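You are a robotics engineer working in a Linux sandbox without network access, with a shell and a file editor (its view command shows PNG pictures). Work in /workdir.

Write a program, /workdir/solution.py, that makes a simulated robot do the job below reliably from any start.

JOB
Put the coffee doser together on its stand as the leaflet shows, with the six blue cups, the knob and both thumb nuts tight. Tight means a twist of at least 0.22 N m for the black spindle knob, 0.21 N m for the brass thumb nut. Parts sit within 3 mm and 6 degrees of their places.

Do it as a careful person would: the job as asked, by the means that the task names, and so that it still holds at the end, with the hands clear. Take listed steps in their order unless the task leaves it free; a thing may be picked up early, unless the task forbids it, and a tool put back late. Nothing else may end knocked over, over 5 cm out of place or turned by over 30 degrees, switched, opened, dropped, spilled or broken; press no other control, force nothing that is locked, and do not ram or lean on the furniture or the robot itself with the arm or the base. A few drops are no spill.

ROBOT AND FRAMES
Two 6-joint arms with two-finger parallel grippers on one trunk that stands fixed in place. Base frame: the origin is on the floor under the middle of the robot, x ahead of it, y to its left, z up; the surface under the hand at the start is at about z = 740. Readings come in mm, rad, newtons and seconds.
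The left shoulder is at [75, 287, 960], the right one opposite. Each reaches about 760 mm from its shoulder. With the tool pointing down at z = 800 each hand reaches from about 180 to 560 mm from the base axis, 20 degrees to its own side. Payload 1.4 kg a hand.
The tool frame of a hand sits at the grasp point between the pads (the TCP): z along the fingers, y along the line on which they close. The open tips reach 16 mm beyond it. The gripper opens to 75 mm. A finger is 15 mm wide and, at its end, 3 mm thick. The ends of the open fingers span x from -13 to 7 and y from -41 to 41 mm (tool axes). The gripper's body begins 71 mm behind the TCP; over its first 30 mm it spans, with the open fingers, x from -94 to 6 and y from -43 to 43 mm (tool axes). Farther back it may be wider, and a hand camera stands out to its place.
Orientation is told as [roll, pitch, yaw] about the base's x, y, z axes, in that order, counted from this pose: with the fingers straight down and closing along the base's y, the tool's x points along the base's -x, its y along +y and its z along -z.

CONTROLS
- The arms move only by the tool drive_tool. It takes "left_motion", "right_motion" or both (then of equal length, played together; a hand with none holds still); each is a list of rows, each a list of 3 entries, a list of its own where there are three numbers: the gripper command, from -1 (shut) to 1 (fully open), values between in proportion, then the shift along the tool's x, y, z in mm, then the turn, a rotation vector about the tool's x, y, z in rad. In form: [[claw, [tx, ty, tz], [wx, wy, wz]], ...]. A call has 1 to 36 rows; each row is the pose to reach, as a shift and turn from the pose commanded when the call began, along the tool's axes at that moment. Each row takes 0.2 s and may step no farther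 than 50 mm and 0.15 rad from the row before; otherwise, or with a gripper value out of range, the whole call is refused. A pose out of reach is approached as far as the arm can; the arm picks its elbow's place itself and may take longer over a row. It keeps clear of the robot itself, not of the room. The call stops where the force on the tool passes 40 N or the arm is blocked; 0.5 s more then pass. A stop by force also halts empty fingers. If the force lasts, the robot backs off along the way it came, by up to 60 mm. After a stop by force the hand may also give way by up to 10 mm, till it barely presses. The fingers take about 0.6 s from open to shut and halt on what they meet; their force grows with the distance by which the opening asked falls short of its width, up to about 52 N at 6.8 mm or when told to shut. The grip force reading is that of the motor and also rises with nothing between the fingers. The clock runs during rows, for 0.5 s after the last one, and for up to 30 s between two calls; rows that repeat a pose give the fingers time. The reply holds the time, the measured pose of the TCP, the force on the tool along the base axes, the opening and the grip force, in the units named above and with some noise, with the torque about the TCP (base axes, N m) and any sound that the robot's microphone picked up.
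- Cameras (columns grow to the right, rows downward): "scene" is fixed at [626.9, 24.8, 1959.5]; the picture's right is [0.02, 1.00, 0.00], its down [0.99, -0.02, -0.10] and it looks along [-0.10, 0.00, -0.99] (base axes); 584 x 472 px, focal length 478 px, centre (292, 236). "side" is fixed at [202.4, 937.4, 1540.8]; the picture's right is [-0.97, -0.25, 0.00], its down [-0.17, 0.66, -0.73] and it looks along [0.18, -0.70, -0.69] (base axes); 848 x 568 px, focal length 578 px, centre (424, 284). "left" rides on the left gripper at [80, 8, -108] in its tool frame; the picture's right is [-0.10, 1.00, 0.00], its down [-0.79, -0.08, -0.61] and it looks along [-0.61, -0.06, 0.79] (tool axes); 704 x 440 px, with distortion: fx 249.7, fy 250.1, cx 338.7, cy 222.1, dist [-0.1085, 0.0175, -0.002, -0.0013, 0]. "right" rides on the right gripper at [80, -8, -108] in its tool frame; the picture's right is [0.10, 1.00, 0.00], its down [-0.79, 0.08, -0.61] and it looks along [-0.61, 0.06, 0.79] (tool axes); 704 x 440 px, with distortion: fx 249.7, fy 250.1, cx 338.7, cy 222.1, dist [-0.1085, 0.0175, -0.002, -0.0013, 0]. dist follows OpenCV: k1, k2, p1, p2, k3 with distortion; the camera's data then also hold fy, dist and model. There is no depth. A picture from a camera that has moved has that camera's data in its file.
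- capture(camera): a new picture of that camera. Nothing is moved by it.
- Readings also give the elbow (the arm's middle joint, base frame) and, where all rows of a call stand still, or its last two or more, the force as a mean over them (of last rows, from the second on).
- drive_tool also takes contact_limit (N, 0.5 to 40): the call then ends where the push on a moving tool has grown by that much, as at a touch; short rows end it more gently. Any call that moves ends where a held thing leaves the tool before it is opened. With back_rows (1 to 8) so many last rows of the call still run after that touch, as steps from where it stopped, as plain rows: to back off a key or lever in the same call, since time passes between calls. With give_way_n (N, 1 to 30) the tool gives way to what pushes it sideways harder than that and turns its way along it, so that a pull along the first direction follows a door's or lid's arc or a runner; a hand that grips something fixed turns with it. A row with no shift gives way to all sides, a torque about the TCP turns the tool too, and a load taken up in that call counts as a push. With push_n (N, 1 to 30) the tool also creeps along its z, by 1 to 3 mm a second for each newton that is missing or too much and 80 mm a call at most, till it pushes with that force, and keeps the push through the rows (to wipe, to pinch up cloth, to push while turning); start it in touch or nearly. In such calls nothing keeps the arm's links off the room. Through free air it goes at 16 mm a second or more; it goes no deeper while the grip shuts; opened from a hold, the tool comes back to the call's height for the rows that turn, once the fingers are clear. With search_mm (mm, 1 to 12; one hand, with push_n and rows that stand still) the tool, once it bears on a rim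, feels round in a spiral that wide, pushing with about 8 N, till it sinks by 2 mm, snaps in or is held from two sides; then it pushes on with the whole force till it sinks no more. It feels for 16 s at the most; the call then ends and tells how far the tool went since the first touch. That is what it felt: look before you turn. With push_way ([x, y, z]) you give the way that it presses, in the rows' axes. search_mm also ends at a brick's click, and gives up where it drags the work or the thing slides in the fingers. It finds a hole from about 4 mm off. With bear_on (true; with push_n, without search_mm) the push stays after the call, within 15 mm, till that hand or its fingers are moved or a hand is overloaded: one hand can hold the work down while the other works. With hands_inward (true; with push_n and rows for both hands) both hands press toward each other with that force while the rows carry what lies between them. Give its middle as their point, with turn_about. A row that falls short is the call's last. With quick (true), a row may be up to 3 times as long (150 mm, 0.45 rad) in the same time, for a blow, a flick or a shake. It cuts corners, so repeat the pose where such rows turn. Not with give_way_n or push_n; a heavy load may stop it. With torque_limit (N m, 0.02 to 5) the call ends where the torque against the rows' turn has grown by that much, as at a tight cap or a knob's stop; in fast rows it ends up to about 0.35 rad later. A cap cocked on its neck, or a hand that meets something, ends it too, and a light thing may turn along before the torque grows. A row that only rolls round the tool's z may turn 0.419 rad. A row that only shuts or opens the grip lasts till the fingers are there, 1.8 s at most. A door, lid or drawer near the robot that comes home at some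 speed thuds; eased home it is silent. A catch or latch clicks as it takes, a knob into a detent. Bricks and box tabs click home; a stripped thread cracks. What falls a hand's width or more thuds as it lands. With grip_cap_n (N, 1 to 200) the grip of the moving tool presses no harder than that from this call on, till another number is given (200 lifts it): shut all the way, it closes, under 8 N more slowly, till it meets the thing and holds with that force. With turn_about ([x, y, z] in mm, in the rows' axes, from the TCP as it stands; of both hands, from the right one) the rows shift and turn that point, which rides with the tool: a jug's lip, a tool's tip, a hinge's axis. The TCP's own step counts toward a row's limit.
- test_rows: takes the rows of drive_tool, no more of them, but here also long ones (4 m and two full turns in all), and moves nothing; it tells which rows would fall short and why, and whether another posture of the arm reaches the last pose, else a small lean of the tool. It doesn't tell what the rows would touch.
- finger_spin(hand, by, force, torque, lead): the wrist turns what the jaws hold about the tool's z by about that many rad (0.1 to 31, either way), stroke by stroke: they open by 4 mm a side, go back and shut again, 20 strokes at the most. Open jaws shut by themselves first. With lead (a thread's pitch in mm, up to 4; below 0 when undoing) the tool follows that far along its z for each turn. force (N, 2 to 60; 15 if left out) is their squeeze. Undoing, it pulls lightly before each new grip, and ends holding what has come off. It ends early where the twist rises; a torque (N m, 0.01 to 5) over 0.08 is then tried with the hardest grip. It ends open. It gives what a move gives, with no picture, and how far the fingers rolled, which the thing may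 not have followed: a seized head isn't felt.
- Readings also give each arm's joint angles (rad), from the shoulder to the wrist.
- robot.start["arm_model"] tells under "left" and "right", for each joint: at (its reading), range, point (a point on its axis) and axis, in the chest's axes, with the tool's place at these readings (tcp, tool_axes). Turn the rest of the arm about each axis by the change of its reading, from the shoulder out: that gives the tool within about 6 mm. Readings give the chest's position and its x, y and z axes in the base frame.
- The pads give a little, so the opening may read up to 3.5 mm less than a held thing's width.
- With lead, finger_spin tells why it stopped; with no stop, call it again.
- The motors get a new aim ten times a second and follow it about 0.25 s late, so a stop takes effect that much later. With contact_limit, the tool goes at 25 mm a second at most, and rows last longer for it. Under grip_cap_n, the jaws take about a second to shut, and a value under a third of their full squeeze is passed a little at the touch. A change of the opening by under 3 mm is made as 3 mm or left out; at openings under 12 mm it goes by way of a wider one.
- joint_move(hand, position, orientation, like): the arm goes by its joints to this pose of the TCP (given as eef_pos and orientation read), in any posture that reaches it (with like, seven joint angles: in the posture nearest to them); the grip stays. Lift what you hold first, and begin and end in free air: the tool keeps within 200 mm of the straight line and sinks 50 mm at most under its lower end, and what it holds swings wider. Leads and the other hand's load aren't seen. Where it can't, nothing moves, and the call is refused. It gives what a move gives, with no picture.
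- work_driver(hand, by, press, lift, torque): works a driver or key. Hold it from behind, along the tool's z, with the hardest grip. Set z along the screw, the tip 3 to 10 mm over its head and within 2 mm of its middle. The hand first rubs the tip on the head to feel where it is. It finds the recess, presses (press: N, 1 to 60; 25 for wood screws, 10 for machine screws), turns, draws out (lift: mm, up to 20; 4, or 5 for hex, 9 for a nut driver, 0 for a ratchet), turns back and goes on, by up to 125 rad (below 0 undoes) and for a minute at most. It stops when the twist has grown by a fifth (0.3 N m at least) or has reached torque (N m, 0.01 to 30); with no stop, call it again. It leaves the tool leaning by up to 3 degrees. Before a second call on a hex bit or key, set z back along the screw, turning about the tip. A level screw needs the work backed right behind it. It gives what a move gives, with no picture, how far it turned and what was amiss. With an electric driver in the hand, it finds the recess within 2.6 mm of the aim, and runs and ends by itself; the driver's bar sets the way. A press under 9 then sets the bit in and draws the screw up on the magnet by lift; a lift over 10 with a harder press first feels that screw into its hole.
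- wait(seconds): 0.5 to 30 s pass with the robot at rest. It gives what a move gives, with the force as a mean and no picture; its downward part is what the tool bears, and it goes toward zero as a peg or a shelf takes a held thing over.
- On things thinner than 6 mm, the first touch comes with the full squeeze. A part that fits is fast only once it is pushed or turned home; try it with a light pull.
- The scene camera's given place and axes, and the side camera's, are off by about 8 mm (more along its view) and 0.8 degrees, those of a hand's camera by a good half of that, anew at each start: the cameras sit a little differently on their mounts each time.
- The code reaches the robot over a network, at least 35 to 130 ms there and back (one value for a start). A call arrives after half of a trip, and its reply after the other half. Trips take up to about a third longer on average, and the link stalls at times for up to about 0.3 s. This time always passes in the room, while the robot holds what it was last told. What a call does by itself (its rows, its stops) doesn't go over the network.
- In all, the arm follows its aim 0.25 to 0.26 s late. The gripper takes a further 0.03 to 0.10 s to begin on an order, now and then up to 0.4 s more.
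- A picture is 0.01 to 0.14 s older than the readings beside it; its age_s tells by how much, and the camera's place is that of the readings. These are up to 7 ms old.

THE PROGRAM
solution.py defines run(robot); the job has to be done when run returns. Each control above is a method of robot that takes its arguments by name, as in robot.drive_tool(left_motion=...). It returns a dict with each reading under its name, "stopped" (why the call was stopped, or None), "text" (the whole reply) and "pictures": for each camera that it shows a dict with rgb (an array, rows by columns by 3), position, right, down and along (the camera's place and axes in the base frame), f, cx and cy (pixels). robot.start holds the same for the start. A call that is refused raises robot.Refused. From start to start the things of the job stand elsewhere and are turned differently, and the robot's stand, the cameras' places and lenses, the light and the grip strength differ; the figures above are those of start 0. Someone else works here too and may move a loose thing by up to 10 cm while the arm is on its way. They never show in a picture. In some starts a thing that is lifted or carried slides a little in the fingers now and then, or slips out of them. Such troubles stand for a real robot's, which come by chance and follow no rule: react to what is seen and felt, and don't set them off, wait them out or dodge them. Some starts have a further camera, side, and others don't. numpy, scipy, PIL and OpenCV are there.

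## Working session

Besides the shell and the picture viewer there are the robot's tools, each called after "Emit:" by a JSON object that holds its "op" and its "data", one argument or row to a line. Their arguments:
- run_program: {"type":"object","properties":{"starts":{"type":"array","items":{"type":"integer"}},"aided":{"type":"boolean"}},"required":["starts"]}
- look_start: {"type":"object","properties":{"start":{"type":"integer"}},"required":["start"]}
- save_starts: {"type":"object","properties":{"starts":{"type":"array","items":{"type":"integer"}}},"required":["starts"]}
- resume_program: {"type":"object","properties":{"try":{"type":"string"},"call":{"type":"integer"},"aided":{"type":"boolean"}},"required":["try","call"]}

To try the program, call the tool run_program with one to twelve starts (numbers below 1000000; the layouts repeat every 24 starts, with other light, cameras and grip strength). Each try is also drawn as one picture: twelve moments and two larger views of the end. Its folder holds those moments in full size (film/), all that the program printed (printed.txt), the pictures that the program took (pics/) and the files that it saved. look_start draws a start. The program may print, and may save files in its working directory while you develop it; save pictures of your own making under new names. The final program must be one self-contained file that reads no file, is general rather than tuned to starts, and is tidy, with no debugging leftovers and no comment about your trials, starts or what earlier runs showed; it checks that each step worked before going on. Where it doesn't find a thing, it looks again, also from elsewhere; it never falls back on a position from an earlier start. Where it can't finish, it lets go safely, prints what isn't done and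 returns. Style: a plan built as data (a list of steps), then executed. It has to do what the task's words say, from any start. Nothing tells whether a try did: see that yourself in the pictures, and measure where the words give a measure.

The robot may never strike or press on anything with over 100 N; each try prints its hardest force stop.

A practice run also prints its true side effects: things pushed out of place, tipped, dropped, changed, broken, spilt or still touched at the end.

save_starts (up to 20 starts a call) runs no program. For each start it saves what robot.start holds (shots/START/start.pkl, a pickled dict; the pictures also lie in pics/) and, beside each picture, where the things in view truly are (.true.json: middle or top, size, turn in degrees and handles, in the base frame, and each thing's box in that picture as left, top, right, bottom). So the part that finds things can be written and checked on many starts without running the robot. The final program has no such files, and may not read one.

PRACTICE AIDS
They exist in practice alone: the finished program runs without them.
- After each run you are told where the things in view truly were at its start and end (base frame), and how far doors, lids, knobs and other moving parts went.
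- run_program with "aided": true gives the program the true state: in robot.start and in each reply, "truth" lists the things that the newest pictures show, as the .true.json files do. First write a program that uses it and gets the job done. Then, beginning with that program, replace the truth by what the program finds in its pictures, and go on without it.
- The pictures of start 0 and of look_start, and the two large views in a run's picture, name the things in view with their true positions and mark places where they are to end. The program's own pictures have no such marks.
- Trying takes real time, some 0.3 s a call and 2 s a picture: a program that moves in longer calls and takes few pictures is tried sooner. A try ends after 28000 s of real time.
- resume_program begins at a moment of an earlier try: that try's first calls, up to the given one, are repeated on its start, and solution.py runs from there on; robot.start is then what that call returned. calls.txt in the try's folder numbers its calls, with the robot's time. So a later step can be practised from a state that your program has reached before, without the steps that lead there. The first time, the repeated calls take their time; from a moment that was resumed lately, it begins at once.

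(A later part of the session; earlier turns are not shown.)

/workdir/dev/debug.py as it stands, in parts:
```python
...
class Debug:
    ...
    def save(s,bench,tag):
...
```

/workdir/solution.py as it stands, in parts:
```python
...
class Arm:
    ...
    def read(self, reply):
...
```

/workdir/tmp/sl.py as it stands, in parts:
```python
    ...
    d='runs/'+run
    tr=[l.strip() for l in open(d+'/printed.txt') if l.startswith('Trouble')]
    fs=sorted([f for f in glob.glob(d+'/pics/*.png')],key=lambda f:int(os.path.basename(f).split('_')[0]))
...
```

View /workdir/runs/051_start639/film.png

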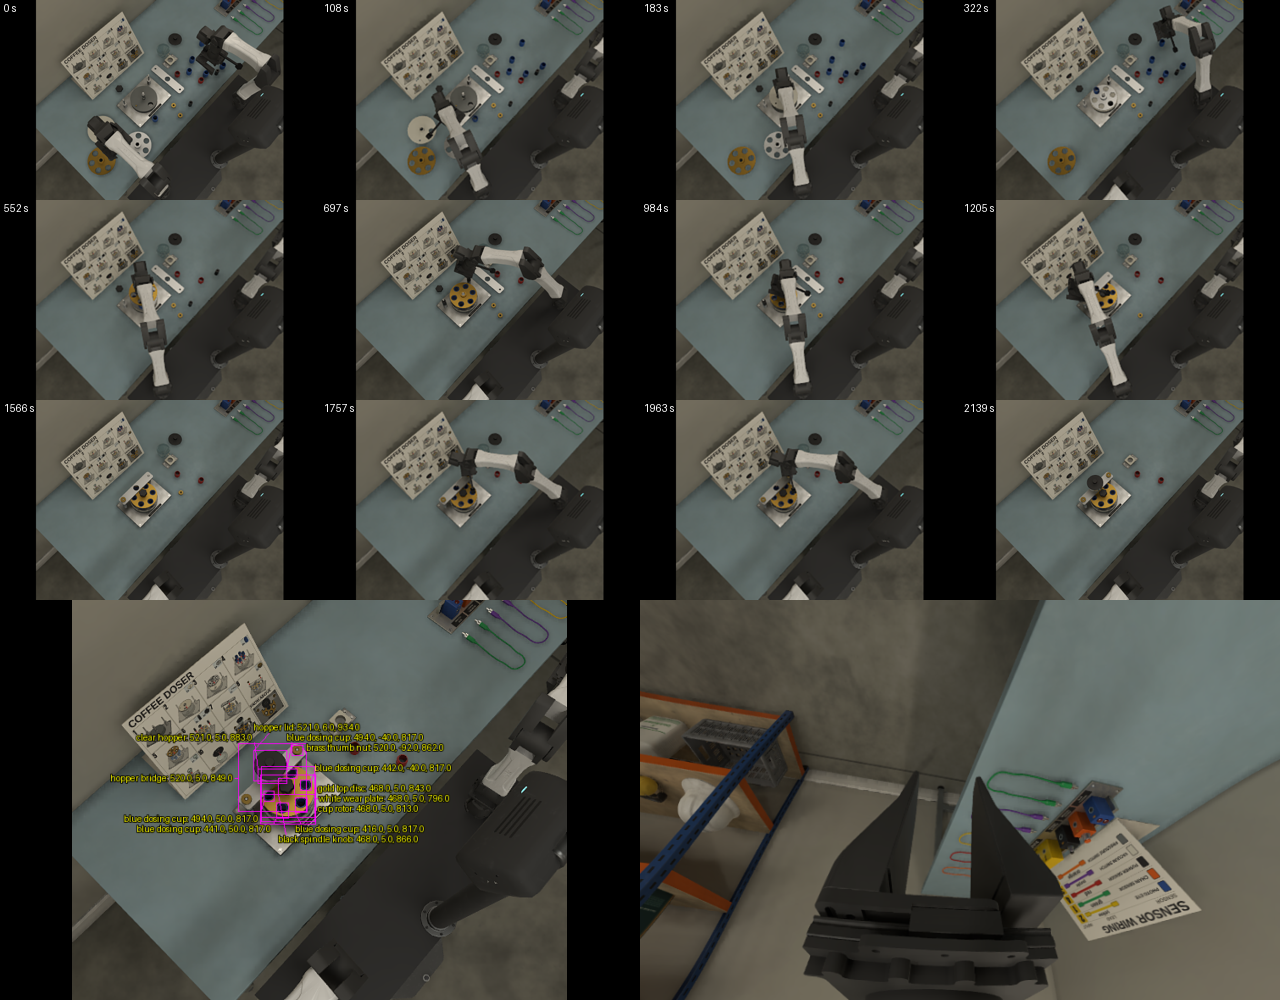

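```bash
cd /workdir && python3 - <<'E'
from PIL import Image, ImageDraw
import glob, numpy as np, cv2
W=400
sheet=Image.new('RGB',(W*4,W*3))
for i,s in enumerate(range(636,648)):
    f=sorted(glob.glob(f'runs/051_start{s}/film/*.png'))[-1]
    im=Image.open(f).convert('RGB'); a=np.array(im)
    h=cv2.cvtColor(a,cv2.COLOR_RGB2HSV)
    m=((h[...,0]>12)&(h[...,0]<28)&(h[...,1]>150)&(h[...,2]>70)).astype(np.uint8)
    m=cv2.morphologyEx(m,cv2.MORPH_CLOSE,np.ones((5,5),np.uint8))
    n,l,st,c=cv2.connectedComponentsWithStats(m)
    cand=[k for k in range(1,n) if st[k,4]>100 and st[k,2]<120 and st[k,3]<120]
    k=max(cand,key=lambda k:st[k,4]) if cand else 0
    x,y=c[k]; r=max(st[k,2],st[k,3])*1.3
    t=im.crop((int(x-r),int(y-r),int(x+r),int(y+r))).resize((W,W),Image.LANCZOS)
    ImageDraw.Draw(t).text((4,4),str(s),fill='yellow')
    sheet.paste(t,(W*(i%4),W*(i//4)))
sheet.save('tmp/ends51.png')
E
```

```text
(no output)
```

View /workdir/tmp/ends51.png

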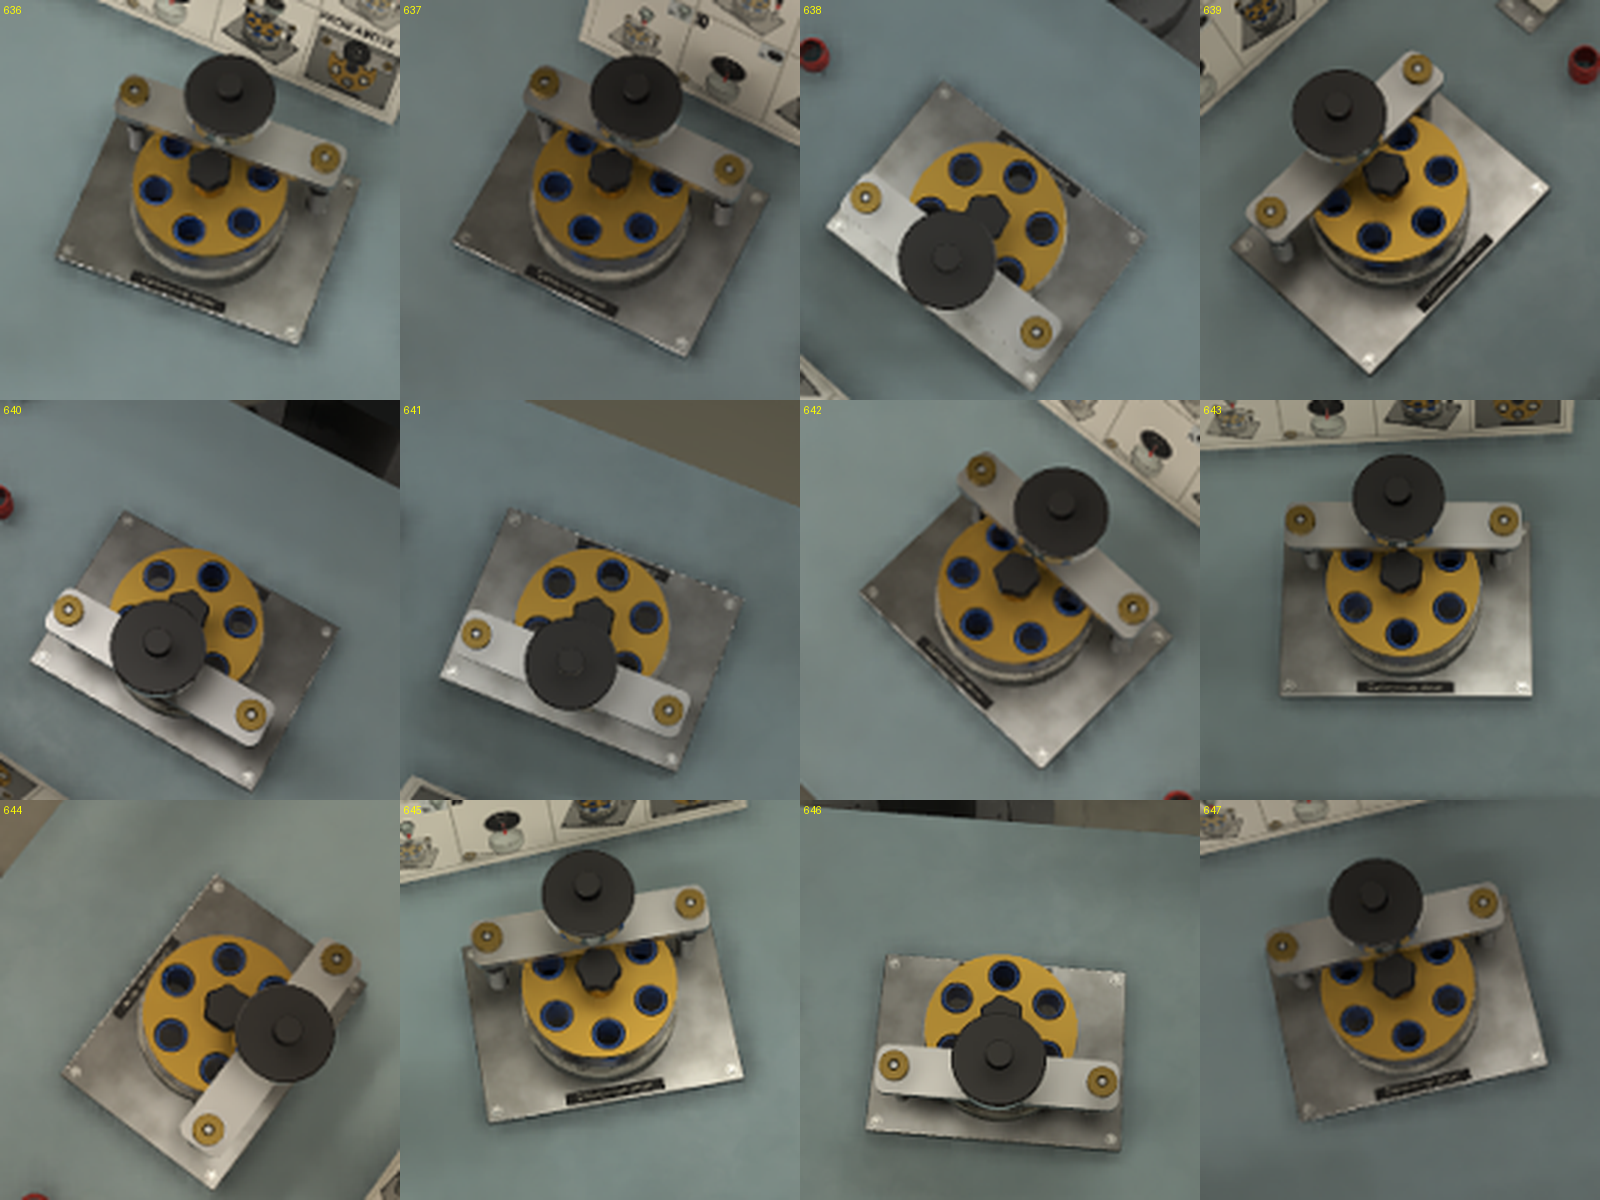

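```bash
cd /workdir && for d in runs/050_start* runs/051_start*; do cmp -s $d/solution.py solution.py || echo "DIFFERENT $d"; done; ls -d runs/050_start* runs/051_start* | wc -l; grep -H -v '^$' runs/050_start*/printed.txt runs/051_start*/printed.txt | sed 's/runs\/05._start//; s/\/printed.txt//' | cut -c1-140 | uniq -c; python3 -c "import ast;ast.parse(open('solution.py').read());print('parses')"
```

```text
24
      1 624:Trouble: the nut is not where it was
      1 625:Trouble: the cup is not where it was
      1 626:Trouble: the left arm was stopped: stopped in row 5 (left hand): the held thing left the tool; the commanded pose is now the measured on
      8 626:Trouble: the nut is nowhere to be seen
      1 626:Not done: put on the nut
      1 626:Not done: screw down the nut
      1 626:Not done: put on the hopper
      1 626:Not done: put on the lid
      1 628:Trouble: the plate is not where it was
      2 628:Trouble: the left arm was stopped: stopped in row 6 (left hand): the held thing left the tool; the commanded pose is now the measured on
      1 630:Trouble: the cup is not where it was
      1 632:Trouble: the cup is not where it was
      1 633:Trouble: the cup is not where it was
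      1 634:Trouble: the cup is not where it was
      1 637:Trouble: the disc is not where it was
      1 638:Trouble: the plate is not where it was
      1 639:Trouble: the right arm was stopped: stopped in row 4 (right hand): the held thing left the tool; the commanded pose is now the measured 
      1 639:Trouble: the nut does not lie as it seemed to
      1 642:Trouble: the cup is not where it was
      1 643:Trouble: the rotor is not where it was
      1 644:Trouble: the left arm was stopped: stopped in row 7 (left hand): the held thing left the tool; the commanded pose is now the measured on
      1 647:Trouble: the cup is not where it was
      1 647:Trouble: the left arm was stopped: stopped in row 5 (left hand): the held thing left the tool; the commanded pose is now the measured on
parses
```

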